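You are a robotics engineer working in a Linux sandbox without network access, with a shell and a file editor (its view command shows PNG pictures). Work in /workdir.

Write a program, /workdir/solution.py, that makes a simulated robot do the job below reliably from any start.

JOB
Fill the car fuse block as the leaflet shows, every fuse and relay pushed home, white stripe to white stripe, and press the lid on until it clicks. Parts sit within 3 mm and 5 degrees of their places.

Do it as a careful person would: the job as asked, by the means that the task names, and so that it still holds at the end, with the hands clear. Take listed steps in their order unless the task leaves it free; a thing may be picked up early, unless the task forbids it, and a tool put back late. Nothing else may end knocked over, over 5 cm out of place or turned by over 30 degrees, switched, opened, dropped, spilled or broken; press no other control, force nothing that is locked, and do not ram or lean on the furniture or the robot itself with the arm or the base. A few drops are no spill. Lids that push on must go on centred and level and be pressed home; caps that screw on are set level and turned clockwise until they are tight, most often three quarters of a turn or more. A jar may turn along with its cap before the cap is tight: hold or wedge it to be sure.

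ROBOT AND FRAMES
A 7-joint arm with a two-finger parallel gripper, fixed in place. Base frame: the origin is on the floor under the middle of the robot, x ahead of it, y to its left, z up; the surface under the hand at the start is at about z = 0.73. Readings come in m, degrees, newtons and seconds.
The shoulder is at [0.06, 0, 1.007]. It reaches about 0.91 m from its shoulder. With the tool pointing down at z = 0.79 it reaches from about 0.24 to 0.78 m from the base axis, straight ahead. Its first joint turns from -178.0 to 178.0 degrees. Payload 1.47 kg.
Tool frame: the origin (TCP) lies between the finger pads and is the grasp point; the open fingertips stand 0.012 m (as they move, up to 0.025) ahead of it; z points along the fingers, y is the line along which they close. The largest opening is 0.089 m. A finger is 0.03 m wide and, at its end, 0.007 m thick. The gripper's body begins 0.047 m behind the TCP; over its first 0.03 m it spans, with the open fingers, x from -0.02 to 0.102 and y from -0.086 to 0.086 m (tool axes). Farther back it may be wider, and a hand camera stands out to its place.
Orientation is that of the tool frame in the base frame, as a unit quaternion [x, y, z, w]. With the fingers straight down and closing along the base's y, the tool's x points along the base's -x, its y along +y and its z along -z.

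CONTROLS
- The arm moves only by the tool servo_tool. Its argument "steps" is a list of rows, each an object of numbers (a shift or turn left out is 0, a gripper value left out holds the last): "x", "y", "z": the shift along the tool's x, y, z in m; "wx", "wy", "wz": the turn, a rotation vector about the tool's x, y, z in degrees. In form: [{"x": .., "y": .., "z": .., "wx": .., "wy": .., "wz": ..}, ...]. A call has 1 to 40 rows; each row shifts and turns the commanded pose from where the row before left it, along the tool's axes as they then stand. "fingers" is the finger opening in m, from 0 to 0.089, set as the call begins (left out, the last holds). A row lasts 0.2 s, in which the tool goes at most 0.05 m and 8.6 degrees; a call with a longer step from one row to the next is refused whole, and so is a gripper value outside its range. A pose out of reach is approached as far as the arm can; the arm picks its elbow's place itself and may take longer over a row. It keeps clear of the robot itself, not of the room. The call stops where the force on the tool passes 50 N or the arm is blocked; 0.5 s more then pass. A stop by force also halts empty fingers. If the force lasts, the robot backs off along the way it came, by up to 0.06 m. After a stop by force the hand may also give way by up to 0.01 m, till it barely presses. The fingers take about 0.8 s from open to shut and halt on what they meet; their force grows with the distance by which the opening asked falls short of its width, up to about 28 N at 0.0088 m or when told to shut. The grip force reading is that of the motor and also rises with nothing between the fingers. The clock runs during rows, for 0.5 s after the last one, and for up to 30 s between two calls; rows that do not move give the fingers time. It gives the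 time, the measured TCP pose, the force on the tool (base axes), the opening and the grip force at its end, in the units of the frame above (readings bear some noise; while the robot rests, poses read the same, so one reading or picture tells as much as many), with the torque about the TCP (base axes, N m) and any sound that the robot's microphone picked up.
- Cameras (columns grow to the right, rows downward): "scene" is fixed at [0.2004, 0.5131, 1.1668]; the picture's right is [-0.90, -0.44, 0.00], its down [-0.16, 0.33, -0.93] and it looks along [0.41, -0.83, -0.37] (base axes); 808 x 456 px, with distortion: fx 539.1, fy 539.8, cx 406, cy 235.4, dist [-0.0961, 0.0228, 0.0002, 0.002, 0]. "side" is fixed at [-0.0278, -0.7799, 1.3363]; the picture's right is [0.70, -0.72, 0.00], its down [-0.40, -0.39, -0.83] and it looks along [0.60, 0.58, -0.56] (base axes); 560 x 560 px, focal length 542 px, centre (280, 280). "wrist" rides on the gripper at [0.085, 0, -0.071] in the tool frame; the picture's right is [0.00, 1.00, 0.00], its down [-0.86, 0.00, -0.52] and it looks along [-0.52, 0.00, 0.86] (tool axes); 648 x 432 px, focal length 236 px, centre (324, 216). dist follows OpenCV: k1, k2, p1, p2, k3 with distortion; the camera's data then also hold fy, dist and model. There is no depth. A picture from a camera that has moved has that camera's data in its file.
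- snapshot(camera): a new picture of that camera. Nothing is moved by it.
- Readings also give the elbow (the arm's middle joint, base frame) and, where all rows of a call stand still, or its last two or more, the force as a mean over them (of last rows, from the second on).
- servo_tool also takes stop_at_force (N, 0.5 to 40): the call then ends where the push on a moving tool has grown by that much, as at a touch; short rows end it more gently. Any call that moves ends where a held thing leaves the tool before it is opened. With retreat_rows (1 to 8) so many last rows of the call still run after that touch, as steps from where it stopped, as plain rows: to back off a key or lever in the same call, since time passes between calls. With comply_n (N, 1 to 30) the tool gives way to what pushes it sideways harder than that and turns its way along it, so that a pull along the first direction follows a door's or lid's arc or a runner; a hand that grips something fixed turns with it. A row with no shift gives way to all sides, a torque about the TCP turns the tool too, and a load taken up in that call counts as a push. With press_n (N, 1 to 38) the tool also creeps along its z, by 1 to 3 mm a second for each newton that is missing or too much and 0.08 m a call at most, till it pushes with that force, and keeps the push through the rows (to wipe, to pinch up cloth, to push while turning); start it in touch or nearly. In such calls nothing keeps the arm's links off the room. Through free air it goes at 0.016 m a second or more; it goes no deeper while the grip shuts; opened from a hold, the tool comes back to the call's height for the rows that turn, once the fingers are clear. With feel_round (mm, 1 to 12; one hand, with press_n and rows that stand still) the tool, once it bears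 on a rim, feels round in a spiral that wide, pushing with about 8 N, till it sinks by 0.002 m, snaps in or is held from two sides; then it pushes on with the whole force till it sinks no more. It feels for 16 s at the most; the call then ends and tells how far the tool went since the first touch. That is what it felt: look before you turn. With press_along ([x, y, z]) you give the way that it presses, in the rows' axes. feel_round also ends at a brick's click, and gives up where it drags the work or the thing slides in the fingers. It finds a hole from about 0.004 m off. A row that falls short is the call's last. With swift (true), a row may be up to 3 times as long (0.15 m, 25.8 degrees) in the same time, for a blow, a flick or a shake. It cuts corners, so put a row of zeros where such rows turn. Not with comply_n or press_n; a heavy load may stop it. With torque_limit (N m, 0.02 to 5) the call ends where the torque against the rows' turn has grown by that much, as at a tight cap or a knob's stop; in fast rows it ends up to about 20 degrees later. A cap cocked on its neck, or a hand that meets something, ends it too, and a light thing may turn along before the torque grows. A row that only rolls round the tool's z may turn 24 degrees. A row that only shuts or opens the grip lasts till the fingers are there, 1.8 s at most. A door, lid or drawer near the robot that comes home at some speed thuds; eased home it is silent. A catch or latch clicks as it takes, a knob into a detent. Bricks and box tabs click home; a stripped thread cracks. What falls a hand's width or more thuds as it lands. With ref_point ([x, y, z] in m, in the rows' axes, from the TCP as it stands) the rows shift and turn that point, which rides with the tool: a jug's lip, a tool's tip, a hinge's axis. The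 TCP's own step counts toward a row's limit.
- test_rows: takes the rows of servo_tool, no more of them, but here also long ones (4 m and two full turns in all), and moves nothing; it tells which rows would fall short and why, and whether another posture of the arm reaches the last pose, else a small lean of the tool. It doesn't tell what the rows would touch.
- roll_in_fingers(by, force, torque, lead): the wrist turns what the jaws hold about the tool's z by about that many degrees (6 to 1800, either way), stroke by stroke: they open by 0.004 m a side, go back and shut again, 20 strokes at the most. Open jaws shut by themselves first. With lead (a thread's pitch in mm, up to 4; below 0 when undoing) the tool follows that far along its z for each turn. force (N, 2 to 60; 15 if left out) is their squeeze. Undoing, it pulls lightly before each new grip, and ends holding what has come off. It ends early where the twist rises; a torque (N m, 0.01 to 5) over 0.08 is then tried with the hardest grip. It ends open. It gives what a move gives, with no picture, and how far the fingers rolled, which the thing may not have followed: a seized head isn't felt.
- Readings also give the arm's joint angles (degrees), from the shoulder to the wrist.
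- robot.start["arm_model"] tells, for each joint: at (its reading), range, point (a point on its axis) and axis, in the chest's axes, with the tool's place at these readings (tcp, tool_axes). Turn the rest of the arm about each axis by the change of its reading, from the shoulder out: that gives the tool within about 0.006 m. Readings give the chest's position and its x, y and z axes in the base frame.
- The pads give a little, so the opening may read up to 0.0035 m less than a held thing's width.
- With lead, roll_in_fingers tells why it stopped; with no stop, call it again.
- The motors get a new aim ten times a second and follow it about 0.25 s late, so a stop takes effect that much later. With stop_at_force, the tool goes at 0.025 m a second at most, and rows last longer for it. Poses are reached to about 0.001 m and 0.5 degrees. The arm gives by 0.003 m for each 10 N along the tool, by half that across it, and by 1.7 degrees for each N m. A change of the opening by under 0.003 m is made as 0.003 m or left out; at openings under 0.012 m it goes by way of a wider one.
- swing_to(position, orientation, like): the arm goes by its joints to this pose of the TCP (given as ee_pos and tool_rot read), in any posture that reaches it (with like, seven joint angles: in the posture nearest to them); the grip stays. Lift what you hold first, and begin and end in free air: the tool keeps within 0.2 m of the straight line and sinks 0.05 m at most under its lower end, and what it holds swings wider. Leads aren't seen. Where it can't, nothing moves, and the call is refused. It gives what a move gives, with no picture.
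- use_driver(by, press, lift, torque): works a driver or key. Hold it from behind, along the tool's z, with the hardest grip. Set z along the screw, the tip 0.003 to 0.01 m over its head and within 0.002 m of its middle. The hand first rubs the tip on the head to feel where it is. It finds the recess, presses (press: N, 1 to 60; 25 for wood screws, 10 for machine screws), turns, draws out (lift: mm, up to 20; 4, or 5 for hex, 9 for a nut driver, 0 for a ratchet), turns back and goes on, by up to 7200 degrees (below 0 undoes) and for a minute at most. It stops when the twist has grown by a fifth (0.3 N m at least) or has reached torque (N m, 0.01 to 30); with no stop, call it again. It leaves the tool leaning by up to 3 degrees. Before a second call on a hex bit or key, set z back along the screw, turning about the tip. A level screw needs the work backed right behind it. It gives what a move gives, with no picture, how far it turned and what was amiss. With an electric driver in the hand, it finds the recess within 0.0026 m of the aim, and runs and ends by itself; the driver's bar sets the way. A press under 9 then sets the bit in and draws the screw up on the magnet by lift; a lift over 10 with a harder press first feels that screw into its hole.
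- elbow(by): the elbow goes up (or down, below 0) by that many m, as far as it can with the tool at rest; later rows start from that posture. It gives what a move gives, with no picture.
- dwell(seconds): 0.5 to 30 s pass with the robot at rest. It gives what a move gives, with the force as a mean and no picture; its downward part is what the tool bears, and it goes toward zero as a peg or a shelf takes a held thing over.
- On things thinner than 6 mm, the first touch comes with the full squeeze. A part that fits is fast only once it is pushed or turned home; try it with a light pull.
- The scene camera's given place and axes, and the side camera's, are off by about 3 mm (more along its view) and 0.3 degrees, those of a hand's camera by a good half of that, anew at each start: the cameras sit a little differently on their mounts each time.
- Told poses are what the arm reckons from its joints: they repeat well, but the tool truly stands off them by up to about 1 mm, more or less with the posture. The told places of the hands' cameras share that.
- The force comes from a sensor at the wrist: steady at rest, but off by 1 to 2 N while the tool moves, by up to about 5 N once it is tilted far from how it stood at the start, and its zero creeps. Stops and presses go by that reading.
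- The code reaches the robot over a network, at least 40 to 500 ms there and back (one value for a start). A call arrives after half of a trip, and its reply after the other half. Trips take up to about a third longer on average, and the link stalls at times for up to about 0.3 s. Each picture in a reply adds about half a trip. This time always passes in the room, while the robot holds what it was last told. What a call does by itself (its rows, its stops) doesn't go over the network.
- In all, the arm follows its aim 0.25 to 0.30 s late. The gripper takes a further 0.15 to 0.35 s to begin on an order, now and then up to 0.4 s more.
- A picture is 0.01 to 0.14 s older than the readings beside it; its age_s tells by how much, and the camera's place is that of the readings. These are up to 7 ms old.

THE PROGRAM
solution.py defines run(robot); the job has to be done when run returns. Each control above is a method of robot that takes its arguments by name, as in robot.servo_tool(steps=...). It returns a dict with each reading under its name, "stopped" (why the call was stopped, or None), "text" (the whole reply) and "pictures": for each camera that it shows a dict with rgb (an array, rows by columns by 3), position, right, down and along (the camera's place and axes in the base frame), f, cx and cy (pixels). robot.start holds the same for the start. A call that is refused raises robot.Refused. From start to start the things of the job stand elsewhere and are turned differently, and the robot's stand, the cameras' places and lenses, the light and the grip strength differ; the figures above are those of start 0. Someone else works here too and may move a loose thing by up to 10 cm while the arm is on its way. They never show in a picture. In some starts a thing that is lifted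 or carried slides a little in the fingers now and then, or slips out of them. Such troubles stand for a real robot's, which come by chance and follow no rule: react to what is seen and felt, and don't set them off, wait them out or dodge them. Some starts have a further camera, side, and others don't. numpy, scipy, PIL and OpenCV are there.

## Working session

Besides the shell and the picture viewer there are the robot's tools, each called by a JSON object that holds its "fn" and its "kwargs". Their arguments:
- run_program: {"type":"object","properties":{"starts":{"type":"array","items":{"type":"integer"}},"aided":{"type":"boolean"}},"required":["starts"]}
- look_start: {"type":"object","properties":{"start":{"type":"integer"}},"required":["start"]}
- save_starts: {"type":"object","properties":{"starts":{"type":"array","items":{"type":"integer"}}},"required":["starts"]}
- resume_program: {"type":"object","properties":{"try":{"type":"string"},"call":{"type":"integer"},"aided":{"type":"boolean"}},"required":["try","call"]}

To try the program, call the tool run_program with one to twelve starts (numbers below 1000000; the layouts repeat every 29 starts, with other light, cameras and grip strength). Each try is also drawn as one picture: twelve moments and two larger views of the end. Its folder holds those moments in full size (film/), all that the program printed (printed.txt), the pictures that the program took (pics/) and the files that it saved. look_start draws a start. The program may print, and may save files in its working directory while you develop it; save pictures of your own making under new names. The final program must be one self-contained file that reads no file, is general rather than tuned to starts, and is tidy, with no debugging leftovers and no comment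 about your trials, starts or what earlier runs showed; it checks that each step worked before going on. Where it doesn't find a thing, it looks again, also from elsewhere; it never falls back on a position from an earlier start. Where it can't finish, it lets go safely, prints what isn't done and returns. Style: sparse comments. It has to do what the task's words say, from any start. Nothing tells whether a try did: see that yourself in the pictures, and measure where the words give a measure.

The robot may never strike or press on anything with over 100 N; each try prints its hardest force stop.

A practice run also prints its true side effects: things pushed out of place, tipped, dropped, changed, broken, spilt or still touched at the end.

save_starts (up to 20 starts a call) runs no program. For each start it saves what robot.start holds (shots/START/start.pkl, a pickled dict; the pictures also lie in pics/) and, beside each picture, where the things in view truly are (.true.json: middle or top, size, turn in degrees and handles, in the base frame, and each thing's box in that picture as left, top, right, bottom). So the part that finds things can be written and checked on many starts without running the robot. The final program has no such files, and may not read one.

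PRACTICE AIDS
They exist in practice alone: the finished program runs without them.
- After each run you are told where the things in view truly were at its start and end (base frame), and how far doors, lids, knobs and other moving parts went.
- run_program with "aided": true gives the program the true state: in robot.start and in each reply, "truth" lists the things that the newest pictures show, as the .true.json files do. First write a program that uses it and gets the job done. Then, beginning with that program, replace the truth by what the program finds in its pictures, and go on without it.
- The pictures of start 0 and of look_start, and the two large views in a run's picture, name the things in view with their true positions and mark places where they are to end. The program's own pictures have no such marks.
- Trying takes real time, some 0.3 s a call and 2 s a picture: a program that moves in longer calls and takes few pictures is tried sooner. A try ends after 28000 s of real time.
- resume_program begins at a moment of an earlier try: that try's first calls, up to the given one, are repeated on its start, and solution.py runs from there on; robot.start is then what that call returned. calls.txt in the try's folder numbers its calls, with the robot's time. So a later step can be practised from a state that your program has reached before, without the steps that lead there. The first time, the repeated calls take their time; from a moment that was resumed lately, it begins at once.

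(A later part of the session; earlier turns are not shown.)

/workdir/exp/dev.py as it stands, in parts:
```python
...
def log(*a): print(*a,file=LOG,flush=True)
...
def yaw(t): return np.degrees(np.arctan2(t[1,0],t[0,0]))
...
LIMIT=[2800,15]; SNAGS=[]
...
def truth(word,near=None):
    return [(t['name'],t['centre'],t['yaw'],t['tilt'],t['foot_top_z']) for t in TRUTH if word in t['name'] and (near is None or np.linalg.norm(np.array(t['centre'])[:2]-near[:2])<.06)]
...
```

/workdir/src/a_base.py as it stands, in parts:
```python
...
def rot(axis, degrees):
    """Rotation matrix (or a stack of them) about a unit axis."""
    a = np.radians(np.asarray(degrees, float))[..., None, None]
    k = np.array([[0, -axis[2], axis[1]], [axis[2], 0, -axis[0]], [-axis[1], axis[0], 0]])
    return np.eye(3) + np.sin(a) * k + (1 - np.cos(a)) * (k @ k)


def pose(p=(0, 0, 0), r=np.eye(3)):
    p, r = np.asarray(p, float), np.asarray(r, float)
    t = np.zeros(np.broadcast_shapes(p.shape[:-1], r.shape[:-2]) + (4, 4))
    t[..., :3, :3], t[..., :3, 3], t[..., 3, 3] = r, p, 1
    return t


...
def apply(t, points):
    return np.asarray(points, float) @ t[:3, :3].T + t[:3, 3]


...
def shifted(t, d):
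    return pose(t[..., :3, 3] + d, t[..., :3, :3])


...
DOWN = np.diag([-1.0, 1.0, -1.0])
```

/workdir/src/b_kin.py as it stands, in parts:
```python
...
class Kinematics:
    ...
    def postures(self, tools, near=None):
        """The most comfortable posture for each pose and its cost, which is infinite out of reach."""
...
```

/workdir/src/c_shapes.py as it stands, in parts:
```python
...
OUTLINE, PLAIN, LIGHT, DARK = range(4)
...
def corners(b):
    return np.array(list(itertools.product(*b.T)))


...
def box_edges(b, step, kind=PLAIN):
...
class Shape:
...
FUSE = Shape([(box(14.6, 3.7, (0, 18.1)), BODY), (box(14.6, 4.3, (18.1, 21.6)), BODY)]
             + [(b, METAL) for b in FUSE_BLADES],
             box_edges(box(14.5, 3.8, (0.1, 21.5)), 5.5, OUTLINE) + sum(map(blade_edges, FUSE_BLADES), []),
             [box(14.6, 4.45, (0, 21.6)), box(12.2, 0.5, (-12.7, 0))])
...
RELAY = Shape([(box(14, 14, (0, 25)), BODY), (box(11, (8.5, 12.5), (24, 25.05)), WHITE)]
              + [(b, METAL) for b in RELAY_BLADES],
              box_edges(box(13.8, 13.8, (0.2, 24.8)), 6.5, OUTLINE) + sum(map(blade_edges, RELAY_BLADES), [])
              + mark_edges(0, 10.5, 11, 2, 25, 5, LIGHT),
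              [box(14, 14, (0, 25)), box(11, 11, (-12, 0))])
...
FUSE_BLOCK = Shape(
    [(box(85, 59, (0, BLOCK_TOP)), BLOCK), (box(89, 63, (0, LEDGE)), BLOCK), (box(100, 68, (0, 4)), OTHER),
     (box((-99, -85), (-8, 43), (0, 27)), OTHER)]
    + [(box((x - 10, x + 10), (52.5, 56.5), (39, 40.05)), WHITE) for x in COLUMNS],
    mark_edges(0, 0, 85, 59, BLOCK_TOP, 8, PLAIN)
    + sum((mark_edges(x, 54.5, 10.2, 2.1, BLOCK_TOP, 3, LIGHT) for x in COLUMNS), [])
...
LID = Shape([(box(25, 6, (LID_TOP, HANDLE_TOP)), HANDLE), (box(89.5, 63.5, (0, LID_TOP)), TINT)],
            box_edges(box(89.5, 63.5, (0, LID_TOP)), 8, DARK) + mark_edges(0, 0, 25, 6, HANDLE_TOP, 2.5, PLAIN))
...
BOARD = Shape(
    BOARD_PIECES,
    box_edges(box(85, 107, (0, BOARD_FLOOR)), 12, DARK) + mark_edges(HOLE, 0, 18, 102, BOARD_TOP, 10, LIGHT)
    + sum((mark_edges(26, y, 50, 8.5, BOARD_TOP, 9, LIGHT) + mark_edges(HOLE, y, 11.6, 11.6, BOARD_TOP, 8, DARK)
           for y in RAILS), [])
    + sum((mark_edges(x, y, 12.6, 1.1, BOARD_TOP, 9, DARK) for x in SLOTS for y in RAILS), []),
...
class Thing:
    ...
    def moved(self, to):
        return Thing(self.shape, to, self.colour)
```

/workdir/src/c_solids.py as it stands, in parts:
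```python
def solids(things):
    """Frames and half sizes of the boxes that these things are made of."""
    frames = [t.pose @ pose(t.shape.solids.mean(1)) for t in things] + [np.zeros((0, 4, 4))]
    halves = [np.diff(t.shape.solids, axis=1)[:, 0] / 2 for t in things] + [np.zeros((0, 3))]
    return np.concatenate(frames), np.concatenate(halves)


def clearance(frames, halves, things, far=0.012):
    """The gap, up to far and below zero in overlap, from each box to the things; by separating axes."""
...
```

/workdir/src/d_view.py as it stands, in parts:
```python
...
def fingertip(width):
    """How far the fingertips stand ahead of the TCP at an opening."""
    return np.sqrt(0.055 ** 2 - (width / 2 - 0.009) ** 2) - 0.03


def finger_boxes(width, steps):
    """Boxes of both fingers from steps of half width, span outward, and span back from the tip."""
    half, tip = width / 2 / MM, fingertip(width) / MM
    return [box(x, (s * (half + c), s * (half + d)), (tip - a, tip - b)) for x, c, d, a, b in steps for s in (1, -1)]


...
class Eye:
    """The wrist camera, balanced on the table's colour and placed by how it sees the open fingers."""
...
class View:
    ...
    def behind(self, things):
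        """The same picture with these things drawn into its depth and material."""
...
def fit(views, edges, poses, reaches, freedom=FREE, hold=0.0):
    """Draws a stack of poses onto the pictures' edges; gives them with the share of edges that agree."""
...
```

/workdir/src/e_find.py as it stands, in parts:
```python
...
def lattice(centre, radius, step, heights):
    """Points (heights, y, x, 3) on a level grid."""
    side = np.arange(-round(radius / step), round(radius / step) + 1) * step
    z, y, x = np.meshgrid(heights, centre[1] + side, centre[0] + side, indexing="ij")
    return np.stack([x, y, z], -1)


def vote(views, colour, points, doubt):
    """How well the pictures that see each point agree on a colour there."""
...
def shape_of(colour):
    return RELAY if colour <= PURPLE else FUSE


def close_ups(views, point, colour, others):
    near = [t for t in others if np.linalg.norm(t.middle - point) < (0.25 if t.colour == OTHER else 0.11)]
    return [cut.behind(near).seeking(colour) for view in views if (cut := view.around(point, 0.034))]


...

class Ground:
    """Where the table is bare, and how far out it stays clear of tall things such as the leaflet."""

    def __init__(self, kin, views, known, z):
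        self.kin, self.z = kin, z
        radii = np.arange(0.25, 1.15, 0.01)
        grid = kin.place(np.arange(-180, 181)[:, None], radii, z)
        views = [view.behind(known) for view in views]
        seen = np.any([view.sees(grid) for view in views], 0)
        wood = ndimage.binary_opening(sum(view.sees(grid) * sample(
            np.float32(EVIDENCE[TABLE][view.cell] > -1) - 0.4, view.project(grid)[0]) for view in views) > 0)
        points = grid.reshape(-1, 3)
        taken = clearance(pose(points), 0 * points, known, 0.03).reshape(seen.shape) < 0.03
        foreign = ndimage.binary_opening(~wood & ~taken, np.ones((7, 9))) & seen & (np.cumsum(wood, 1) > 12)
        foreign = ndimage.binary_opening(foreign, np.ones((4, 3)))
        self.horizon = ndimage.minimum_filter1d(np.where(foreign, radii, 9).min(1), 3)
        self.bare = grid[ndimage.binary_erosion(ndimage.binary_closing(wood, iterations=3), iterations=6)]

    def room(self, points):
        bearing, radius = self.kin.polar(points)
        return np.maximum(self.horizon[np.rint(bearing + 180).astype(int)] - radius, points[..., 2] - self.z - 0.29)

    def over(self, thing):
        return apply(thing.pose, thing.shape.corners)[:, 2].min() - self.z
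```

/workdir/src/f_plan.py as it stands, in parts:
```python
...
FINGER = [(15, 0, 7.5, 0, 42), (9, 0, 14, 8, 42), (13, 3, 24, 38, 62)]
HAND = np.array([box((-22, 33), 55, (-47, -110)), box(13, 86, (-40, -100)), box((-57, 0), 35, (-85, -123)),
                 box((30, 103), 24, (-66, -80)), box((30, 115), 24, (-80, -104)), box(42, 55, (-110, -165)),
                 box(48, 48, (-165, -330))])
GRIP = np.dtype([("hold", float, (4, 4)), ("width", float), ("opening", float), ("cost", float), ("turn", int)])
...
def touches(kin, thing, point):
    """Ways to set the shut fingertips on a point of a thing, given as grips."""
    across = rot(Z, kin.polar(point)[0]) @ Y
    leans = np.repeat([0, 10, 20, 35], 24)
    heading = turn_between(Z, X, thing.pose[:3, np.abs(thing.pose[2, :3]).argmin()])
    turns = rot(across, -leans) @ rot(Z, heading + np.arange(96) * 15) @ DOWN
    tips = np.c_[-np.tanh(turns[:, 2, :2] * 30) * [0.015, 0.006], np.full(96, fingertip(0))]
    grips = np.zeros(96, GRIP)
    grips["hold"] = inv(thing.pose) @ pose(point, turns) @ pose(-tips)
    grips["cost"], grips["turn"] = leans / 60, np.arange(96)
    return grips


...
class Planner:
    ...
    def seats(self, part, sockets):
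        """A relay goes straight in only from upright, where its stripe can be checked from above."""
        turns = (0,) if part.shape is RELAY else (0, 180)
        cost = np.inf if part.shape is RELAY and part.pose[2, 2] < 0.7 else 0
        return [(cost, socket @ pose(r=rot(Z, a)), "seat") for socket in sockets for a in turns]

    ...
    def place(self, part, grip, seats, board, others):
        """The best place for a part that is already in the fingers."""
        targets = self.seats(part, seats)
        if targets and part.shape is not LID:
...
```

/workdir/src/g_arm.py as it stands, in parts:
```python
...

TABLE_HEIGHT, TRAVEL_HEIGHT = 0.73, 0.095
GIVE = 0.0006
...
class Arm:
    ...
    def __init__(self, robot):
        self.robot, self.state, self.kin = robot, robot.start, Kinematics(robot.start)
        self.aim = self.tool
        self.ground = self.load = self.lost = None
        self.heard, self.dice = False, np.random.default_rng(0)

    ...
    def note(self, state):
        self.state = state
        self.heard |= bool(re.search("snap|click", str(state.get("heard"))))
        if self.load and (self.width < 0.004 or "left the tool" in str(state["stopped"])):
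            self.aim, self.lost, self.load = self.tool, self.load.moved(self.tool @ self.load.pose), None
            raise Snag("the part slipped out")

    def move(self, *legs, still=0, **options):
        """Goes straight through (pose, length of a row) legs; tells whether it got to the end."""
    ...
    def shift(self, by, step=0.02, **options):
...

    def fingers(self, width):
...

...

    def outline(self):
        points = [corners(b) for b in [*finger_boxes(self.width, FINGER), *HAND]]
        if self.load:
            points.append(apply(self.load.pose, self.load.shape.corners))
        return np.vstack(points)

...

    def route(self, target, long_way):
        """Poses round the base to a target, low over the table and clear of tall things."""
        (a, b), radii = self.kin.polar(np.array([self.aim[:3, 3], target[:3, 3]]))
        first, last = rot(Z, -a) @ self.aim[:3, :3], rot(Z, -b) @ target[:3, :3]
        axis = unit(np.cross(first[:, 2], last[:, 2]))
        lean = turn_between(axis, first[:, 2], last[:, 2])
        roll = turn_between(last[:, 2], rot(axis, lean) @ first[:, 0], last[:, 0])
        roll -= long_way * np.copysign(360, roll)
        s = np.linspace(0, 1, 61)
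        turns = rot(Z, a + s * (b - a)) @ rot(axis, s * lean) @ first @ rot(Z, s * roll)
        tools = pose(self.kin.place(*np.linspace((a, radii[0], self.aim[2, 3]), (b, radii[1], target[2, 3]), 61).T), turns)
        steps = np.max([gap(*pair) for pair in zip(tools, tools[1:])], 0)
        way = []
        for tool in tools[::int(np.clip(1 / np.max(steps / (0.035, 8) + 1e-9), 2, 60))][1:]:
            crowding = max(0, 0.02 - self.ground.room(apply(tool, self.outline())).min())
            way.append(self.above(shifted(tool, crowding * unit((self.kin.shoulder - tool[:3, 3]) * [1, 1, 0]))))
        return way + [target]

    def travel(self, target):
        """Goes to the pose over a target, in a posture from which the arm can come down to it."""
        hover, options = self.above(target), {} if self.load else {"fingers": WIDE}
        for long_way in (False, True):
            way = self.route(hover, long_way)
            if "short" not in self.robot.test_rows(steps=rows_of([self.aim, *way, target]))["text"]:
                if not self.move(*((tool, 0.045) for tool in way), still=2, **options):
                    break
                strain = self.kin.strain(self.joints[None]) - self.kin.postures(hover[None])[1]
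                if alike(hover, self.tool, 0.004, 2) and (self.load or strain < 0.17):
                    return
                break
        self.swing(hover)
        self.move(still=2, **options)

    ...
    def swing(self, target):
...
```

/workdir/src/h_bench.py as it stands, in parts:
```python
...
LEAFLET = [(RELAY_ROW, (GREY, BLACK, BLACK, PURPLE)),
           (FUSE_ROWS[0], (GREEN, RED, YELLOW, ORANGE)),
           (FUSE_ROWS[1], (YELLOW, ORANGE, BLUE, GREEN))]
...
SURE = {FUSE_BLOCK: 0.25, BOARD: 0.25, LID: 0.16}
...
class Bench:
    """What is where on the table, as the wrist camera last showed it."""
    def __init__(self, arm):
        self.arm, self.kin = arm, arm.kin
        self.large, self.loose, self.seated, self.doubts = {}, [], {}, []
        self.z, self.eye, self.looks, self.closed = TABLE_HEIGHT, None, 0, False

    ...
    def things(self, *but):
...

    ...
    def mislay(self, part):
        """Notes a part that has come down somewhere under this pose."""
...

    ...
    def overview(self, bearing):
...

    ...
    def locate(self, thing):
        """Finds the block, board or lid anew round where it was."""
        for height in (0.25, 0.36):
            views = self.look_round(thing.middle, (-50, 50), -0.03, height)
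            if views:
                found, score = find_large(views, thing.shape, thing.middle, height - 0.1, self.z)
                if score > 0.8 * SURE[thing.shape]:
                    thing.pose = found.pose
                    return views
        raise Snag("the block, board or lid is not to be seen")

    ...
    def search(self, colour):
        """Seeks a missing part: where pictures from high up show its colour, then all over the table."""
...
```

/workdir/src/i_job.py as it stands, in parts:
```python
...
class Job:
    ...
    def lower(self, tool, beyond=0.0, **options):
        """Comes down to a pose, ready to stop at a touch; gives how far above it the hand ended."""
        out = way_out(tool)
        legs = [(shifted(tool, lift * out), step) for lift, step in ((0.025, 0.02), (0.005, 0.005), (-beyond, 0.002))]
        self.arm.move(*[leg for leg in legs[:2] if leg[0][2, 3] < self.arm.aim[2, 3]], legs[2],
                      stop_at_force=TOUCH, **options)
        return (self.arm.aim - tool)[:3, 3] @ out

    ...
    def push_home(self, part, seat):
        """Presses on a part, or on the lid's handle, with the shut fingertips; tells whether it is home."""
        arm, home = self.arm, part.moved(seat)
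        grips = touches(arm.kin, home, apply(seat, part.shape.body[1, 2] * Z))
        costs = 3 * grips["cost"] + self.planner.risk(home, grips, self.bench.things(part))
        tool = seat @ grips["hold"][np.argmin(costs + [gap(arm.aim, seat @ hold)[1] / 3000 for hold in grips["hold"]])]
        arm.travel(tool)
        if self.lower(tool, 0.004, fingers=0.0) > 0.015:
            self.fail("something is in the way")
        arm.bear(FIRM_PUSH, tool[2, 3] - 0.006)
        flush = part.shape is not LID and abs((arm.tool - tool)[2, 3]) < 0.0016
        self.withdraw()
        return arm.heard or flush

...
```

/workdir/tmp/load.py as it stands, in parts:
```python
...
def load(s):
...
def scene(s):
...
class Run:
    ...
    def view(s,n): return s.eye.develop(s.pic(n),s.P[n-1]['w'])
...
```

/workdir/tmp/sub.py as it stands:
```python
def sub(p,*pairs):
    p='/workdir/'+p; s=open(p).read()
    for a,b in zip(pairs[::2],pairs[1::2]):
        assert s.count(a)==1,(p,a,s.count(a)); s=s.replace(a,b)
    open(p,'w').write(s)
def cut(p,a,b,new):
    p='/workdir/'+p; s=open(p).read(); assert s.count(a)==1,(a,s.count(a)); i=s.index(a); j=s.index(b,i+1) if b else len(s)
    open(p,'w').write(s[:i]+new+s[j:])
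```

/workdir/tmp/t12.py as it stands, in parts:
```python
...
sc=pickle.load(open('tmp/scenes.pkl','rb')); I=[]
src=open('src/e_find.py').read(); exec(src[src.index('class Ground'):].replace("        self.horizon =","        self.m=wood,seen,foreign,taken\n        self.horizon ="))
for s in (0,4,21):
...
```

```bash
cd /workdir && tmp/L 029_start3 360 463 250 | grep -v " pic \|travel<face\| test "; tmp/L 029_start3 122 142 250 | grep -v " pic \|travel<face\| test "
```

```text
 600.8 bear<push_home [643. 368.7 820.5] F [0.3 0.6 9. ] w 0.0 
 602.1 bear<push_home [642.6 368.3 820.3] F [ 0.3 0. 13.3] w 0.0 
 603.4 bear<push_home [642.6 368. 820.1] F [ 0.2 -0.5 17.2] w 0.0 
 604.6 bear<push_home [642.6 368. 819.6] F [ 0.2 -0.8 21.4] w 0.0 
 605.9 bear<push_home [641.6 368. 815.7] F [ 2.6 2.9 20.1] w 0.0 heard: snap
 607.3 bear<push_home [641.6 368.1 816.1] F [ 0.3 -0.3 1.1] w 0.0 
 609.0 withdraw<push_home [641. 367.9 850.1] F [ 0. -0.6 -0.7] w 0.0 
MOVE rest 3.12 <red [551.7 536.1 738.5] t103 y135> lean 7,20 w29 g0.29 -> [255.2 536.6 734.5]
 616.1 travel<approach {f: 0.0889} [562.1 547.4 851.4] F [ 0.4 -0.3 -0.1] w 88.4 [ 43 63 13 39 -13 70 7]
 621.5 lower<take {sf: 3, f: 0.0352} [562.8 547.9 761.9] F [ 0.3 -0.4 0.2] w 34.8 
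 short 0.0
 623.0 fingers<take {f: 0.0} [562.5 547.9 760.7] F [ 0.4 -0.3 0. ] w 29.2 
 624.8 comes_free<take [562.7 547.8 765.1] F [ 0.4 -0.4 -0.3] w 29.2 
 627.3 take<perform [562.5 547.9 856.8] F [ 0.6 -0.4 -0.7] w 29.2 
 629.2 travel<carry [493.2 556.2 856.1] F [ 0.5 -0.5 -0.6] w 0.0 stopped in row 5: the held thing left the tool; the commande [48 56 8 51 -8 71 42]
SNAG the part slipped out
 630.9 withdraw<recover [493. 556.2 876.4] F [ 0.4 0. -0.1] w 0.0 
 632.6 withdraw<recover [493.3 556. 896.1] F [ 0.1 -0.4 -0.5] w 0.0 
RECOUNT [482. 553.8 833. ] old [<yellow [445.4 583.3 737.8] t85 y-39>] new [<yellow [445.3 583.5 738.5] t88 y-40>, <red [505.3 749.7 733.8] t87 y97>] missing []
RECOUNT [511.6 750.5 734.1] old [<red [505.3 749.7 733.8] t87 y97>] new [<red [505. 749.9 733.8] t87 y97>] missing []
MOVE rest 3.60 <green [418.7 346.6 739. ] t90 y-129> lean 22,0 w29 g0.54 -> [255.2 536.6 734.5]
 672.6 travel<approach {f: 0.0889} [398.1 349.9 855.6] F [ 1.1 -0.2 0.3] w 88.4 [ 32 3 13 142 7 12 77]
 678.4 lower<take {sf: 3, f: 0.0352} [398. 351.1 763.1] F [ 1.1 -0.1 0.1] w 34.8 
 short 0.0
 680.0 fingers<take {f: 0.0} [398. 351.1 763.3] F [ 1.1 -0.1 0.1] w 29.2 
 682.0 comes_free<take [397.9 351.1 767.5] F [ 1.2 -0.1 0. ] w 29.2 
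 684.4 take<perform [397.7 350.3 859.5] F [ 1.6 -0.1 0. ] w 29.2 
 689.2 travel<carry [247. 514.9 856.1] F [-0.1 -0.3 -0.3] w 29.2 [ 43 24 29 107 -14 51 10]
 held <green [253.6 532.6 830.1] t90 y-20> [('green', [0.253, 0.533, 0.831], -20.0, 90, [0.826, 0.835])]
 695.4 lower<perform {sf: 3} [246.9 515.2 759.8] F [-0.2 -0.6 0.5] w 29.2 stopped in row 14 
 short -0.9
 697.5 fingers<release {f: 0.0352} [246.9 515.3 759.8] F [-0.1 -0.3 0. ] w 35.6 
 699.5 withdraw<release [247. 514.5 849.2] F [ 0. -0.3 -0.3] w 35.6 
MOVE slot 1.68 <green [253.7 532.4 734.5] t90 y-20> lean 60,-30 w29 g0.44 -> [404.4 406.4 754.1]
 706.9 travel<approach {f: 0.0889} [245.7 511.4 850.4] F [3.3 0.3 1.7] w 88.8 [106 35 -41 146 -12 -57 27]
 713.0 lower<take {sf: 3, f: 0.0352} [246. 513. 755.3] F [2.9 0.4 1.8] w 35.2 stopped in row 13 
 short -2.2
 714.1 take<perform [245.6 512.5 756.6] F [3.5 0. 1.2] w 35.6 
 715.7 fingers<take {f: 0.0} [245.4 513.2 757.1] F [3.2 0.1 1.3] w 29.2 
 718.4 take<perform [245.6 511.2 852.6] F [3.5 0.3 0.9] w 29.2 
 723.2 travel<carry [420.7 422.6 864.7] F [-1.1 -0.9 0.2] w 29.2 [ 40 52 16 55 -9 102 9]
 held <green [404.4 406.2 842. ] t0 y-45> [('green', [0.453, 0.47, 0.743], -137.0, 87, [0.737, 0.748]), ('green maxi fuse', [0.404, 0.406, 0.843], -45.0, 3, [0.825, 0.86])]
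 727.8 lower<enter {sf: 3} [420. 422.6 801.2] F [-1.2 -0.4 0.2] w 29.2 
 short 0.0
 held <green [404.1 406.6 778.5] t0 y-45> [('green', [0.453, 0.47, 0.743], -137.0, 87, [0.737, 0.748]), ('green maxi fuse', [0.403, 0.406, 0.779], -45.0, 3, [0.762, 0.797])]
 729.5 enter<perform [421.8 423.4 801.2] F [-1.2 -0.6 0.1] w 29.2 
 732.3 lower<enter {sf: 3} [421.2 423.3 780.4] F [-1.4 -0.2 0.8] w 29.2 stopped in row 8 
 short -0.2
 734.3 fingers<release {f: 0.0352} [421.2 423.3 780.4] F [-1.4 -0.6 0.1] w 35.2 
 736.4 withdraw<release [421.6 423.5 853.4] F [-1.1 -0.2 -0.6] w 35.2 
MOVE seat 0.11 <green [404.4 406.4 758.5] t0 y-45> lean 0,0 w9 g0.06 -> [641.4 242.4 770. ]
 741.1 travel<approach {f: 0.0889} [404.4 406.7 849.5] F [-0.1 -0.3 -0.2] w 88.4 [ 47 19 2 111 0 48 95]
 745.5 lower<take {sf: 3, f: 0.0149} [404.8 406.6 785.8] F [-0.1 -0.4 0.2] w 15.2 
 short 0.0
 747.1 fingers<take {f: 0.0} [404.8 406.6 785.9] F [ 0. -0.4 0.3] w 8.8 
 749.0 comes_free<take [404.6 406.5 788.9] F [-0. -0.4 -0.2] w 8.4 
 751.5 take<perform [404.3 406.7 869. ] F [ 0.1 -0.4 -0.3] w 8.4 
 755.6 travel<carry [641.5 242.6 868.8] F [ 0.1 -0.5 -0.2] w 8.4 [ 30 36 -10 82 7 61 109]
 held <green [641.7 243.3 841.3] t0 y-91> [('green', [0.641, 0.244, 0.841], -91.0, 2, [0.824, 0.858])]
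 759.6 lower<enter {sf: 3} [641.9 242.8 820.7] F [-0.2 -0.2 0.2] w 8.4 
 short 0.0
 held <green [642.2 242.6 793.8] t0 y-91> [('green', [0.641, 0.243, 0.794], -91.0, 2, [0.776, 0.811])]
 761.1 enter<perform [642. 242.8 820.9] F [-0.2 -0.1 0.3] w 8.4 
 762.8 lower<enter {sf: 3} [641.9 242.7 808.7] F [ 1.7 0. -2.8] w 8.4 stopped in row 4 
 short 6.6
 764.1 bear<enter [641.6 242.9 810.7] F [ 2.2 -0.1 3.1] w 8.4 
 765.4 bear<enter [641.2 242.3 808.1] F [3.5 0.9 4.5] w 8.4 
 766.6 bear<enter [641.2 242.5 806.9] F [1.3 0. 9.1] w 8.4 
 767.9 bear<enter [641.2 242.3 805.8] F [ 1.1 0. 12.5] w 8.4 
 769.1 bear<enter [640.6 242.2 802. ] F [4.7 1.4 9.6] w 8.4 heard: snap
 770.4 bear<enter [640.7 242.3 802. ] F [ 1.6 -1.4 -4.1] w 8.4 
 772.7 fingers<release {f: 0.0149} [640.7 242.4 802.2] F [-0.2 -0.8 -0.1] w 14.4 
 774.6 withdraw<release [640.5 243.1 852.8] F [ 0.1 -0.6 0. ] w 14.4 
SNAG no part that is due can be found and taken
 777.0 withdraw<recover [640.2 243. 873.4] F [-0.1 -0.6 -0.1] w 14.4 
RECOUNT [511.3 750.6 734.1] old [<red [505. 749.9 733.8] t87 y97>] new [<red [505.1 749.8 733.8] t87 y97>] missing []
SNAG no part that is due can be found and taken
 200.6 withdraw<release [213.3 505.7 873.7] F [3.1 0.4 1.2] w 34.0 
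MOVE seat 0.11 <black [223.7 535.7 748.6] t0 y73> lean 0,0 w28 g0.06 -> [601.9 327.1 770. ]
 205.2 travel<approach {f: 0.0889} [222.9 536.8 872.7] F [ 0.2 -0.7 0.3] w 88.8 [ 59 68 55 37 129 -87 -162]
 207.3 <genexpr><swing [ 349.7 679.7 1068.6] F [4.2 0.7 1.2] w 88.8 
 209.4 <genexpr><swing [ 270.2 737.2 1241.2] F [4.1 0.6 2.5] w 88.8 
 211.3 <genexpr><swing [ 254. 688.2 1105.9] F [ 2.5 -0.1 1.1] w 88.8 
 213.2 swing<travel [223.8 535.4 849.8] F [ 0.2 -0.9 0.3] w 88.8 [ 73 24 0 104 0 50 0]
 214.5 travel<approach {f: 0.0889} [223.8 535.8 850.1] F [ 0.1 -0.7 -0.1] w 88.8 [ 73 24 0 104 0 50 0]
SNAG things have moved
 216.7 withdraw<recover [223.9 535.6 869.7] F [-0.2 -0.7 -0.4] w 88.8 
RECOUNT [223.7 535.7 754.6] old [<black [223.7 535.7 748.6] t0 y73>] new [<black [220.7 531.7 747.4] t4 y73>] missing []
MOVE seat 0.11 <black [220.7 531.7 747.4] t4 y73> lean 4,0 w28 g0.06 -> [601.9 327.1 770. ]
 238.3 travel<approach {f: 0.0889} [223.2 530.9 841. ] F [-0.3 -0.7 -0. ] w 88.8 [ 73 24 -2 105 6 49 -5]
```

```bash
cd /workdir && cat > tmp/slips.py <<'EOF'
import glob,re,sys,numpy as np
for f in sorted(glob.glob('/workdir/runs/0*/log.txt')):
    if f.split('/')[3][:3]<(sys.argv[1] if len(sys.argv)>1 else '018'): continue
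    L=open(f).read().split('\n')
    for i,l in enumerate(L):
        if l.startswith('SNAG the part slipped'):
            mv=[m for m in L[:i] if m.startswith('MOVE')]
            if not mv: continue
            col=re.search(r'<(\w+)',mv[-1])[1]
            at=np.array(re.search(r'\[([-\d. ]+)\] F',L[i-1])[1].split(),float)
            rc=[m for m in L[i:i+120] if m.startswith('RECOUNT')]; found=None
            for k,m in enumerate(rc):
                if col not in m.split('missing')[1]:
                    c=[np.array(x.split(),float) for x in re.findall('<'+col+r' \[([-\d. ]+)\]',m.split('new')[1])]
                    found=(k,[(int(np.linalg.norm((p-at)[:2])),'r',int(np.hypot(p[0]-60,p[1]))) for p in c]); break
            print(f.split('/')[3],i+1,'move',len(mv),mv[-1].split()[1],col,L[i-1].split()[:2],'z',at[2],found)
EOF
python3 tmp/slips.py; cat > tmp/t32.py <<'EOF'
exec(open('/workdir/tmp/load.py').read())
kin,g,big,parts=scene(3); print(kin.low,kin.high,kin.shoulder)
for lean in (0,20,35,45,55,62,68):
  out=[]
  for roll in (0,45,90,135,180):
    r=np.arange(.6,.95,.005); T=pose(kin.place(0,r,.738),rot(Y,-lean)@rot(Z,roll)@DOWN)@pose([0,0,-.025]); c=kin.postures(T)[1]
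    low=apply(T[0],np.vstack([corners(b) for b in HAND]))[:,2].min()-.73
    out.append((r[np.isfinite(c)].max().round(3),r[c<.4].max().round(3),int(low*1000)))
  print(lean,[tuple(map(float,o)) for o in out])
EOF
python3 tmp/t32.py
```

```text
018_start0 347 move 13 slot green ['573.5', 'take<perform'] z 852.2 (0, [(42, 'r', 588)])
018_start0 422 move 16 rest red ['697.8', 'travel<carry'] z 851.6 (0, [(89, 'r', 470)])
018_start9 206 move 9 seat purple ['341.6', 'travel<carry'] z 868.9 (0, [(65, 'r', 568)])
022_start1 541 move 21 rest green ['873.2', 'take<perform'] z 851.8 (0, [(51, 'r', 523)])
022_start9 445 move 13 slot red ['793.5', 'take<perform'] z 820.6 (0, [(36, 'r', 580)])
022_start9 735 move 25 rest yellow ['1298.0', 'travel<carry'] z 851.7 (0, [(57, 'r', 589)])
022_start9 891 move 32 rest orange ['1551.4', 'travel<carry'] z 852.6 (0, [(181, 'r', 654)])
029_start3 376 move 13 rest red ['629.2', 'travel<carry'] z 856.1 (0, [(193, 'r', 871)])
029_start5 282 move 11 seat red ['519.0', 'travel<carry'] z 868.8 (0, [(71, 'r', 567)])
029_start5 386 move 16 slot orange ['755.8', 'travel<carry'] z 859.6 (0, [(138, 'r', 688), (14, 'r', 612)])
029_start7 200 move 7 stand black ['296.8', 'travel<carry'] z 866.3 (0, [(93, 'r', 591)])
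029_start7 504 move 19 rest orange ['736.1', 'take<perform'] z 845.5 (0, [(4, 'r', 613)])
029_start7 885 move 37 rest lid ['1306.5', 'take<perform'] z 848.6 (0, [])
[-175. -116. -175.   -3. -175.  -95. -175.] [175. 118. 175. 181. 175. 178. 175.] [0.06 0.   1.01]
0 [(0.72, 0.715, 73.0), (0.72, 0.72, 73.0), (0.72, 0.72, 73.0), (0.72, 0.72, 73.0), (0.72, 0.72, 73.0)]
20 [(0.805, 0.8, 58.0), (0.81, 0.805, 45.0), (0.81, 0.805, 39.0), (0.81, 0.805, 45.0), (0.81, 0.805, 64.0)]
35 [(0.855, 0.85, 23.0), (0.855, 0.855, 21.0), (0.855, 0.855, 11.0), (0.855, 0.855, 21.0), (0.855, 0.855, 53.0)]
45 [(0.875, 0.87, 0.0), (0.88, 0.875, 4.0), (0.88, 0.875, -6.0), (0.88, 0.875, 4.0), (0.88, 0.875, 43.0)]
55 [(0.885, 0.875, -25.0), (0.885, 0.875, -13.0), (0.885, 0.875, -25.0), (0.885, 0.875, -12.0), (0.885, 0.875, 24.0)]
62 [(0.885, 0.87, -44.0), (0.885, 0.875, -29.0), (0.885, 0.875, -37.0), (0.885, 0.875, -23.0), (0.885, 0.875, 9.0)]
68 [(0.88, 0.86, -59.0), (0.88, 0.86, -43.0), (0.88, 0.86, -47.0), (0.88, 0.86, -32.0), (0.88, 0.86, -3.0)]
```

```bash
cd /workdir && for x in "10 91" "10 584" "10 675" "4 362" "5 767" "8 398" "8 696"; do set -- $x; tmp/L 029_start$1 $(($2-10)) $(($2+14)) 200 | grep "^MOVE\|fingers<take {f: 0.0}\|^RECOUNT" | head -4; echo; done
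```

```text
MOVE stand 1.24 <black [584.5 119.8 743.7] t90 y-152> lean -30,60 w28 g0.08 -> [584.8 222.8 741.7]
 153.2 fingers<take {f: 0.0} [601.8 123.6 763.3] F [ 0.2 -0.5 0.5] w 0.0 
RECOUNT [591.4 121.4 745.5] old [<purple [644.5 123.7 743.7] t90 y87>, <black [584.5 120.2 743.7] t90 y-152>] new [<purple [644.5 123.8 743.7] t90 y-175>, <black [571. 200.5 743.7] t90 y140>] missing 

MOVE rest 3.92 <yellow [607.2 -58.2 742.4] t87 y-11> lean 3,0 w34 g0.96 -> [603. 176.5 734.1]
 985.9 fingers<take {f: 0.0} [607.3 -58.1 767.3] F [-0.6 -1.5 3. ] w 22.4 
RECOUNT [606.2 -57.9 744.2] old [<yellow [606.4 -58. 741.5] t87 y-11>, <green [663. -49.4 742.4] t87 y168>] new [<yellow [606.4 -49.3 742.4] t87 y6>, <green [662.3 -49.6 742.4] t87 y168>] missing []
MOVE rest 3.57 <yellow [606.4 -49.3 742.4] t87 y6> lean 3,0 w34 g0.50 -> [603. 176.5 734.1]

MOVE rest 3.92 <green [658.1 -49.4 742.4] t87 y168> lean 3,0 w34 g0.96 -> [603. 176.5 734.1]
 1136.3 fingers<take {f: 0.0} [658.7 -50.5 767.6] F [-0.9 -0.4 3.2] w 22.4 
RECOUNT [658.8 -49.7 744.4] old [<green [658.6 -49.6 741.7] t87 y168>] new [<green [659.3 -58.4 742.4] t87 y-177>] missing []
MOVE rest 3.44 <green [659.3 -58.4 742.4] t87 y-177> lean 3,0 w34 g0.50 -> [603. 176.5 734.1]

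MOVE rest 3.31 <yellow [481.8 282.2 738.9] t87 y-129> lean -22,0 w29 g0.58 -> [319.1 508.5 734.7]
 573.3 fingers<take {f: 0.0} [471.4 277.6 765.7] F [-0.8 0.2 0.8] w 0.0 stopped in row 1: the held thing left the tool; the commande 
RECOUNT [475.1 283.9 747.1] old [<yellow [481.3 281.2 738.9] t87 y-128>] new [<yellow [471.6 266.1 734. ] t87 y-121>] missing []
MOVE slot 1.86 <yellow [471.6 266.1 734. ] t87 y-121> lean -37,50 w29 g0.51 -> [478.1 410.4 754.2]

MOVE rest 4.03 <orange [530.3 392.4 742.7] t87 y-148> lean 3,0 w34 g1.08 -> [370.8 478.8 734.4]
 1496.0 fingers<take {f: 0.0} [534.6 394.9 768.2] F [-0.1 0.2 2.1] w 22.4 
RECOUNT [532.9 394.3 744.9] old [<orange [529.4 391.9 742.2] t87 y-149>, <green [557.7 449.1 742.7] t87 y48>] new [<orange [536.4 384.6 742.7] t87 y-133>, <green [556.5 448.4 742.7] t87 y-133>] missin
MOVE rest 3.51 <orange [536.4 384.6 742.7] t87 y-133> lean 3,0 w34 g0.57 -> [370.8 478.8 734.4]

MOVE rest 3.25 <orange [485.9 -83. 738.3] t87 y20> lean -20,0 w29 g0.33 -> [602.8 176.5 734.6]
 620.4 fingers<take {f: 0.0} [478.5 -95.1 763.1] F [ 0.2 -0.1 0.1] w 0.0 
RECOUNT [485.9 -93.6 744.7] old [<orange [484.8 -83.3 738.3] t87 y19>] new [<orange [498.5 -79.9 733.9] t87 y12>] missing []

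MOVE rest 4.03 <green [614.2 -17.8 742.9] t87 y174> lean 3,0 w34 g1.08 -> [590.1 182.7 734.6]
 1110.9 fingers<take {f: 0.0} [620.6 -17.3 768.3] F [-1.2 0.3 4.6] w 22.3 
RECOUNT [619.1 -18.1 744.9] old [<green [614.9 -17.9 742.2] t87 y174>] new [<green [616.3 -25.4 742.9] t87 y-172>] missing []
MOVE rest 3.76 <green [616.3 -25.4 742.9] t87 y-172> lean 3,0 w34 g0.57 -> [590.1 182.7 734.6]
```

```bash
cd /workdir && tmp/L 029_start2 455 466 260; tmp/L 022_start9 866 873 260; tmp/L 029_start7 114 122 260; grep -h "lower<drag" runs/029*/log.txt | sed 's/  */ /g; s/{.*}//' | cut -c1-110 | head -30
```

```text
 741.2 withdraw<release [644.1 103.5 850.7] F [-0.5 0.2 -0.5] w 14.4 
MOVE drag 4.37 <red [484.5 371.9 742.6] t87 y34> lean 0,0 w0 g0.00 -> [489.5 362.6 742.4]
 746.8 travel<approach {f: 0.0889} [485.1 365. 850.2] F [-0.3 0.4 -0.6] w 88.4 [ 45 24 -4 104 2 50 -85]
 pic 65 look<approach
 751.6 lower<drag {sf: 3, f: 0.0} [485.5 365.7 772.4] F [-0.1 0. -0.7] w 0.0 stopped in row 12: the force on the tool passed its limit at 
 short 0.8
 752.6 drag<perform [485.5 366. 772.2] F [-1.2 -3.7 12. ] w 0.0 
 753.4 drag<perform {sf: 4} [485.1 366.1 772.3] F [ 0.5 -0.1 0.7] w 0.0 stopped in row 1 
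 755.5 withdraw<drag [485.4 366.6 850.5] F [-0.3 0. -0.6] w 0.0 
 757.7 travel<face {f: 0.0889} [479.9 364.3 852.1] F [-0.3 0.5 -0.7] w 88.8 [ 34 26 3 100 8 58 -121]
 pic 66 look<look_round
 762.4 travel<face {f: 0.0889} [510.8 368. 839.7] F [-0. 0.2 -0.7] w 88.8 [ 58 25 -20 110 14 36 -9]
MOVE drag 4.32 <orange [605.4 15.6 742.9] t87 y-176> lean 0,0 w0 g0.00 -> [605.7 -3.8 742.7]
 1510.3 travel<approach {f: 0.0889} [608.1 21.6 850.7] F [ 0.4 0.3 -0.4] w 88.4 [ 7 22 -5 107 2 50 -94]
 pic 154 look<approach
 1515.2 lower<drag {sf: 3, f: 0.0} [607.4 22.1 772.6] F [ 1.1 0.2 -0.1] w 0.0 stopped in row 12: the force on the tool passed its limit at 
 short 0.8
 1516.1 drag<perform [608.5 22.6 772.3] F [0.8 0.6 2. ] w 0.0 
 1517.4 drag<perform {sf: 4} [608.8 17.6 772.4] F [0.5 0.4 0.7] w 0.0 stopped in row 3 
 1519.3 withdraw<drag [608.2 17.8 849.9] F [ 0.5 0.4 -0.5] w 0.0 
 161.6 bear<push_home [708.3 211. 825.4] F [ 0. -0.3 5.3] w 0.0 
 162.6 bear<push_home [707.2 210.6 825.4] F [1.2 0.1 9.7] w 0.0 
 163.6 bear<push_home [707.5 210.7 825.2] F [-0.2 0.1 14.8] w 0.0 
 164.5 bear<push_home [706.8 210.5 825. ] F [ 0.2 0. 18.9] w 0.0 
 165.5 bear<push_home [706.7 210.3 824.4] F [ 0.3 -0.4 22.4] w 0.0 
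 166.5 bear<push_home [706. 210.3 823.7] F [ 2. -0.7 26.2] w 0.0 
 167.8 bear<push_home [706.4 209.9 820.2] F [ 0. -0.6 0.7] w 0.0 stopped in row 2: the force on the tool passed its limit at heard: snap
 168.6 bear<push_home [706.6 210.2 820.3] F [-0.1 -0.7 0.9] w 0.0 
 170.0 withdraw<push_home [706. 210.3 850.3] F [ 0.1 -0.6 -0.6] w 0.0 
 746.4 lower<drag  [556.6 -61.2 763.1] F [ 0.2 -0.1 0.7] w 0.0 stopped in row 13: the force on the tool change
 979.3 lower<drag  [693. -59. 762.] F [-0.1 -0.4 0.3] w 0.0 stopped in row 14: the force on the tool changed b
 1009.9 lower<drag  [694.4 -59.7 762.8] F [-0.1 -0.5 0.9] w 0.0 stopped in row 13: the force on the tool chang
 1045.9 lower<drag  [643.3 -57.8 762.7] F [ 0.7 -0.6 0.6] w 0.0 stopped in row 13: the force on the tool chang
 1189.2 lower<drag  [693.6 -61.6 763.4] F [ 0.4 -0.4 0.8] w 0.0 stopped in row 14: the force on the tool chang
 609.7 lower<drag  [630.6 331.6 761.9] F [-0.6 0. -0.1] w 0.0 stopped in row 14: the force on the tool changed
 751.6 lower<drag  [485.5 365.7 772.4] F [-0.1 0. -0.7] w 0.0 stopped in row 12: the force on the tool passed 
 777.0 lower<drag  [481.2 375.1 771.5] F [-0.1 0.3 0.3] w 0.0 stopped in row 12: the force on the tool changed
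 1200.1 lower<drag  [614.9 399.1 772.6] F [-0.1 0. 0. ] w 0.0 stopped in row 13: the force on the tool changed
 1245.3 lower<drag  [607.9 410.3 772.3] F [-0.1 -0.6 0.7] w 0.0 stopped in row 12: the force on the tool chang
 704.0 lower<drag  [661.4 370.4 763.2] F [ 0.7 -0.5 -0.2] w 0.0 stopped in row 13: the force on the tool chang
 824.7 lower<drag  [493.5 495.2 763.3] F [ 0.6 -0.1 -0.3] w 0.0 stopped in row 12: the force on the tool chang
 990.5 lower<drag  [525.7 323.4 772.1] F [0.5 0.2 0. ] w 0.0 stopped in row 13: the force on the tool changed 
 1644.2 lower<drag  [563.9 447.3 772.1] F [ 0.4 -0.1 0.3] w 0.0 stopped in row 12: the force on the tool chang
 1672.6 lower<drag  [563.7 445.2 772.3] F [ 0.6 -0.4 0.1] w 0.0 stopped in row 13: the force on the tool chang
 1703.9 lower<drag  [564.3 445.5 771.9] F [ 0. -0.8 0.5] w 0.0 stopped in row 13: the force on the tool change
 1736.1 lower<drag  [569.5 435.3 771. ] F [-0.2 -0.2 0.2] w 0.0 stopped in row 12: the force on the tool chang
 701.1 lower<drag  [492.7 431.8 772.8] F [-0.4 -0.7 0. ] w 0.0 stopped in row 13: the force on the tool change
 765.6 lower<drag  [501.7 424.9 772.9] F [-1.1 -0.2 -0.5] w 0.0 stopped in row 12: the force on the tool chang
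 1068.7 lower<drag  [500.9 279.5 762.7] F [-0.1 -0.1 -1.1] w 0.0 stopped in row 14: the force on the tool chan
 1158.5 lower<drag  [617.1 495.5 764.5] F [-0.2 -0.4 0.2] w 0.0 stopped in row 14: the force on the tool chang
 1184.7 lower<drag  [612.9 489. 764.5] F [-0.3 0.3 -0.6] w 0.0 stopped in row 14: the force on the tool change
 1214.5 lower<drag  [596.5 513.5 764.5] F [-0.8 -0.3 -0.5] w 0.0 stopped in row 13: the force on the tool chan
 729.8 lower<drag  [497.6 -86.5 763.5] F [-0.1 -0.2 0.4] w 0.0 stopped in row 12: the force on the tool change
 914.9 lower<drag  [488.1 60.2 763. ] F [ 0. -0.5 1.4] w 0.0 stopped in row 13: the force on the tool changed 
 1009.1 lower<drag  [676.8 -51.1 772.4] F [ 0.2 -0.5 0.9] w 0.0 stopped in row 12: the force on the tool chang
```

```bash
cd /workdir && cat > tmp/ed.py <<'EOF'
exec(open('/workdir/tmp/sub.py').read())
cut('src/g_arm.py','    def outline(self)','    def route(self','''    def bodies(self, tool):
        """The hand and its load at a pose."""
        hand = Thing(Shape([(b, OTHER) for b in [*finger_boxes(self.width, FINGER), *HAND]], []), tool)
        return [hand, self.load.moved(tool @ self.load.pose)] if self.load else [hand]

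    def outline(self):
        return np.vstack([apply(body.pose, body.shape.corners) for body in self.bodies(np.eye(4))])

    def raised(self, tool, height=TRAVEL_HEIGHT):
        """The pose over this one where the hand and its load are at least so high over the table."""
        return shifted(tool, max(0.0, height - min(map(self.ground.over, self.bodies(tool)))) * Z)

    def above(self, tool):
        """The pose over this one that clears everything. A load stays low, so as not to bounce far if it slips."""
        for height in np.arange(CARRY_HEIGHT, TRAVEL_HEIGHT, 0.01) if self.load else ():
            over = self.raised(tool, height)
            if clearance(*solids(self.bodies(over)), self.things(), 0.025).min() > 0.02:
                return over
        return self.raised(tool)

''')
sub('src/g_arm.py','TABLE_HEIGHT, TRAVEL_HEIGHT = 0.73, 0.095','TABLE_HEIGHT, TRAVEL_HEIGHT, CARRY_HEIGHT = 0.73, 0.095, 0.045',
'        self.ground = self.load = self.lost = None\n','        self.ground = self.things = self.load = self.lost = None\n',
'''        self.heard |= bool(re.search("snap|click", str(state.get("heard"))))
''','''        if sounds := re.findall("snap|click|pop", str(state.get("heard"))):
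            self.heard = sounds[-1] != "pop"
''',
'''        return way + [target]
''','''        way = np.array(way + [target])
        way[:-1, 2, 3] = ndimage.maximum_filter1d(way[:, 2, 3], 3)[:-1]
        return way
''',
'''        self.swing(hover)
''','''        self.move((self.raised(self.aim), 0.025))
        self.swing(self.raised(hover))
''')
sub('src/h_bench.py','        self.arm, self.kin = arm, arm.kin\n','        self.arm, self.kin, arm.things = arm, arm.kin, self.things\n')
sub('src/f_plan.py','leans = np.repeat([0, 10, 20, 35], 24)','leans = np.repeat([0, 10, 20, 35, 50], 24)\n    each = np.arange(len(leans))',
'heading + np.arange(96) * 15','heading + 15 * each','np.full(96, fingertip(0))','np.full(len(each), fingertip(0))','np.zeros(96, GRIP)','np.zeros(len(each), GRIP)','leans / 60, np.arange(96)','leans / 60, each')
sub('src/i_job.py','''        arm.travel(tool)
        if self.lower(tool, 0.004, fingers=0.0) > 0.015:''','''        arm.travel(shifted(tool, 0.03 * Z))
        arm.fingers(0)
        if self.lower(tool, 0.004) > 0.015:''',
'((0.025, 0.02), (0.005, 0.005), (-beyond, 0.002))','((0.025, 0.02), (0.006, 0.005), (-beyond, 0.0015))')
EOF
python3 tmp/ed.py; cat tmp/t14.py | head -40; grep -n "lid" runs/029_start4/log.txt | tail -5 | cut -c1-150; tmp/L 029_start4 700 760 100 | grep -n "take<perform\|travel<carry"; tail -32 runs/029_start4/calls.txt | head -12
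```

```text
exec(open('/workdir/tmp/load.py').read())
def lean(T): return int(round(np.degrees(np.arccos(np.clip(-T[2,2],-1,1)))*(1 if T[2,0]>-.01 else -1)))
def bench_of(s):
    kin,g,K,P=scene(s); arm=Arm.__new__(Arm); arm.kin,arm.ground=kin,g
    b=Bench(arm); b.large={t.shape:t for t in K}; b.loose=P; return b,Planner(kin,g)
def work(s):
    b,pl=bench_of(s); log=[]; t0=time.time()
    for it in range(60):
        m=pl.choose(b)
        if not m.part: log.append('FAIL'+str([NAMES[LEAFLET[r][1][c]] for r,c in b.due()])); break
        aside='' if b.seats(m.part) else '*'
        log.append(f"{aside}{NAMES.get(m.part.colour,'lid')[:3]}:{m.kind}{m.cost:.1f}"+(f"({lean(m.part.pose@m.grip['hold'])},{lean(m.target@m.grip['hold'])})" if aside or m.part.shape is LID or m.cost>dict(seat=.6,stand=2,hole=0,slot=2.4,rest=3.7,drag=0)[m.kind] else ''))
        m.part.pose=m.target
        if m.kind in('drag','rest'): m.part.pose=next((t.pose for t in laid_flat(m.part,.73)[:2] if apart(t.moved(shifted(t.pose,.002*Z)),b.things(m.part))>-.0004),m.target)
        if m.kind=='seat': b.mark_seated(m.part,m.target)
        if b.closed: break
    print(s,'%.0fs'%(time.time()-t0),len(log),*[l for l in log if '(' in l or 'FAIL' in l][:18],flush=True)
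if __name__=='__main__' and 't14' in sys.argv[0]:
    from multiprocessing import Pool
    with Pool(2) as pool: pool.map(work,list(map(int,sys.argv[1:] or SETS)),1)
340: tracked <lid [770.5  68.7 758. ] t0 y-87> [-3.8  1.9  0. ][0.  0.  0.4]
742:LOCATE <lid [769.   68.3 758.2] t0 y-87> [ 0.3 -1.5  0.2][ 0.   0.  -0.3]
743:MOVE seat 0.63 <lid [769.   68.3 758.2] t0 y-87> lean 10,10 w50 g0.12 -> [574.2 209.4 763. ]
752: held <lid [575.2 209.4 853. ] t0 y-128> [('fuse block lid', [0.576, 0.209, 0.853], -128.0, 0, [0.824, 0.882])]
756: held <lid [575.6 208.8 806.5] t0 y-128> [('fuse block lid', [0.576, 0.209, 0.807], -128.0, 0, [0.778, 0.835])]
19: 1132.6 take<perform [434.4 370.5 869.2] F [-0.9 0. -0.9] w 8.3 
20: 1136.4 travel<carry [583.9 281.5 869.3] F [-0.7 0.1 -0.3] w 8.3 [ 15 30 15 93 -9 57 -18]
50: 1172.3 take<perform [765.9 68. 890.8] F [-1.5 0.1 -2.3] w 50.0 
51: 1175.2 travel<carry [572.5 211.3 891.1] F [-1.2 0. -1.9] w 50.0 [ 29 17 -4 109 -9 49 69]
647 1162.4 s test_rows
648 1164.9 s servo_tool
649 1165.1 s snapshot
650 1168.0 s servo_tool
651 1170.0 s servo_tool
652 1172.3 s servo_tool
653 1172.5 s test_rows
654 1175.2 s servo_tool
655 1175.3 s snapshot
656 1178.6 s servo_tool
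657 1178.8 s snapshot
658 1179.8 s servo_tool
```

```bash
cd /workdir && cat > tmp/ed.py <<'EOF'
exec(open('/workdir/tmp/sub.py').read())
sub('src/e_find.py','class Ground:','''def find_perched_lid(views, known, centre, z):
    """The lid where it rests on other things, found by its handle, and how well the handle agrees."""
    grid = lattice(centre, 0.16, 0.005, z + np.arange(0.04, 0.125, 0.005))
    votes = ndimage.gaussian_filter(vote([view.behind(known) for view in views], HANDLE, grid, 1), 1)
    point = grid[np.unravel_index(votes.argmax(), votes.shape)]
    cuts = close_ups(views, point, HANDLE, known) or views
    turns = [rot(Z, a) @ rot(X, b) @ rot(Y, c) for a in range(0, 180, 20) for b in (-30, 0, 30) for c in (-20, 0, 20)]
    outline = np.array(box_edges(LID.body, 4, OUTLINE))
    poses, score = fit(cuts, outline, pose(point, turns) @ pose(-LID.middle), (9, 7, 5, 4, 3, 2, 2))
    score *= poses[:, 2, 2] > 0.6
    return Thing(LID, fit(views, LID.edges, poses[[score.argmax()]], (4, 3, 2, 1.5), hold=1)[0][0]), score.max()


class Ground:''')
sub('src/h_bench.py','''                if score > 0.8 * SURE[thing.shape]:
''','''                if thing.shape is LID:
                    perched, handle = find_perched_lid(views, self.things(thing), thing.middle, self.z)
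                    if handle > 0.4 and perched.pose[2, 3] > self.z + 0.004:
                        found, score = perched, handle
                if score > 0.8 * SURE[thing.shape]:
''')
sub('src/f_plan.py','''        cost = np.inf if part.shape is RELAY and part.pose[2, 2] < 0.7 else 0
''','''        cost = np.inf if part.pose[2, 2] < {FUSE: -1, RELAY: 0.7, LID: 0.9999}[part.shape] else 0
''','"""A relay goes straight in only from upright, where its stripe can be checked from above."""','"""A relay goes straight in only from upright, where its stripe shows from above; the lid only from level."""')
EOF
python3 tmp/ed.py; python3 - <<'EOF'
exec(open('/workdir/tmp/load.py').read())
kin,g,K,P=scene(4)
open('/workdir/exp/e8.py','w').write(f'''

OFFSET=(.0,.075)
def survey(b):
    arm=b.arm; T=arm.tool
    g=arm.ground=Ground.__new__(Ground); g.kin,g.z,g.horizon,g.bare=arm.kin,.73,np.array({g.horizon.round(3).tolist()}),np.array({g.bare.round(3).tolist()})
    b.large={{FUSE_BLOCK:Thing(FUSE_BLOCK,pose([.576,.209,.73],rot(Z,-128))),BOARD:Thing(BOARD,pose([.497,.427,.73],rot(Z,{yaw(K[1].pose)})))}}
    b.seated={{(r,c):Thing(shape_of(k),np.eye(4),k) for r,(_,ks) in enumerate(LEAFLET) for c,k in enumerate(ks)}}
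    arm.shift(b.large[FUSE_BLOCK].pose[:3,:2]@OFFSET-.008*Z,still=2); arm.fingers(.089); arm.shift(.06*Z)
    b.eye=Eye(b.overview(20)+b.overview(0)+b.overview(10))
    b.mislay(Thing(LID,shifted(arm.aim,-.1*Z)))
    b.doubts=[]
Bench.survey=survey
_fp=find_perched_lid
def find_perched_lid(*a):
    r=_fp(*a); log('PERCHED',r,truth('lid')); return r
LIMIT[:]=[1500,3]
''')
EOF
./mk.sh exp/dev.py exp/e8.py
```

```text
1855 solution.py
```

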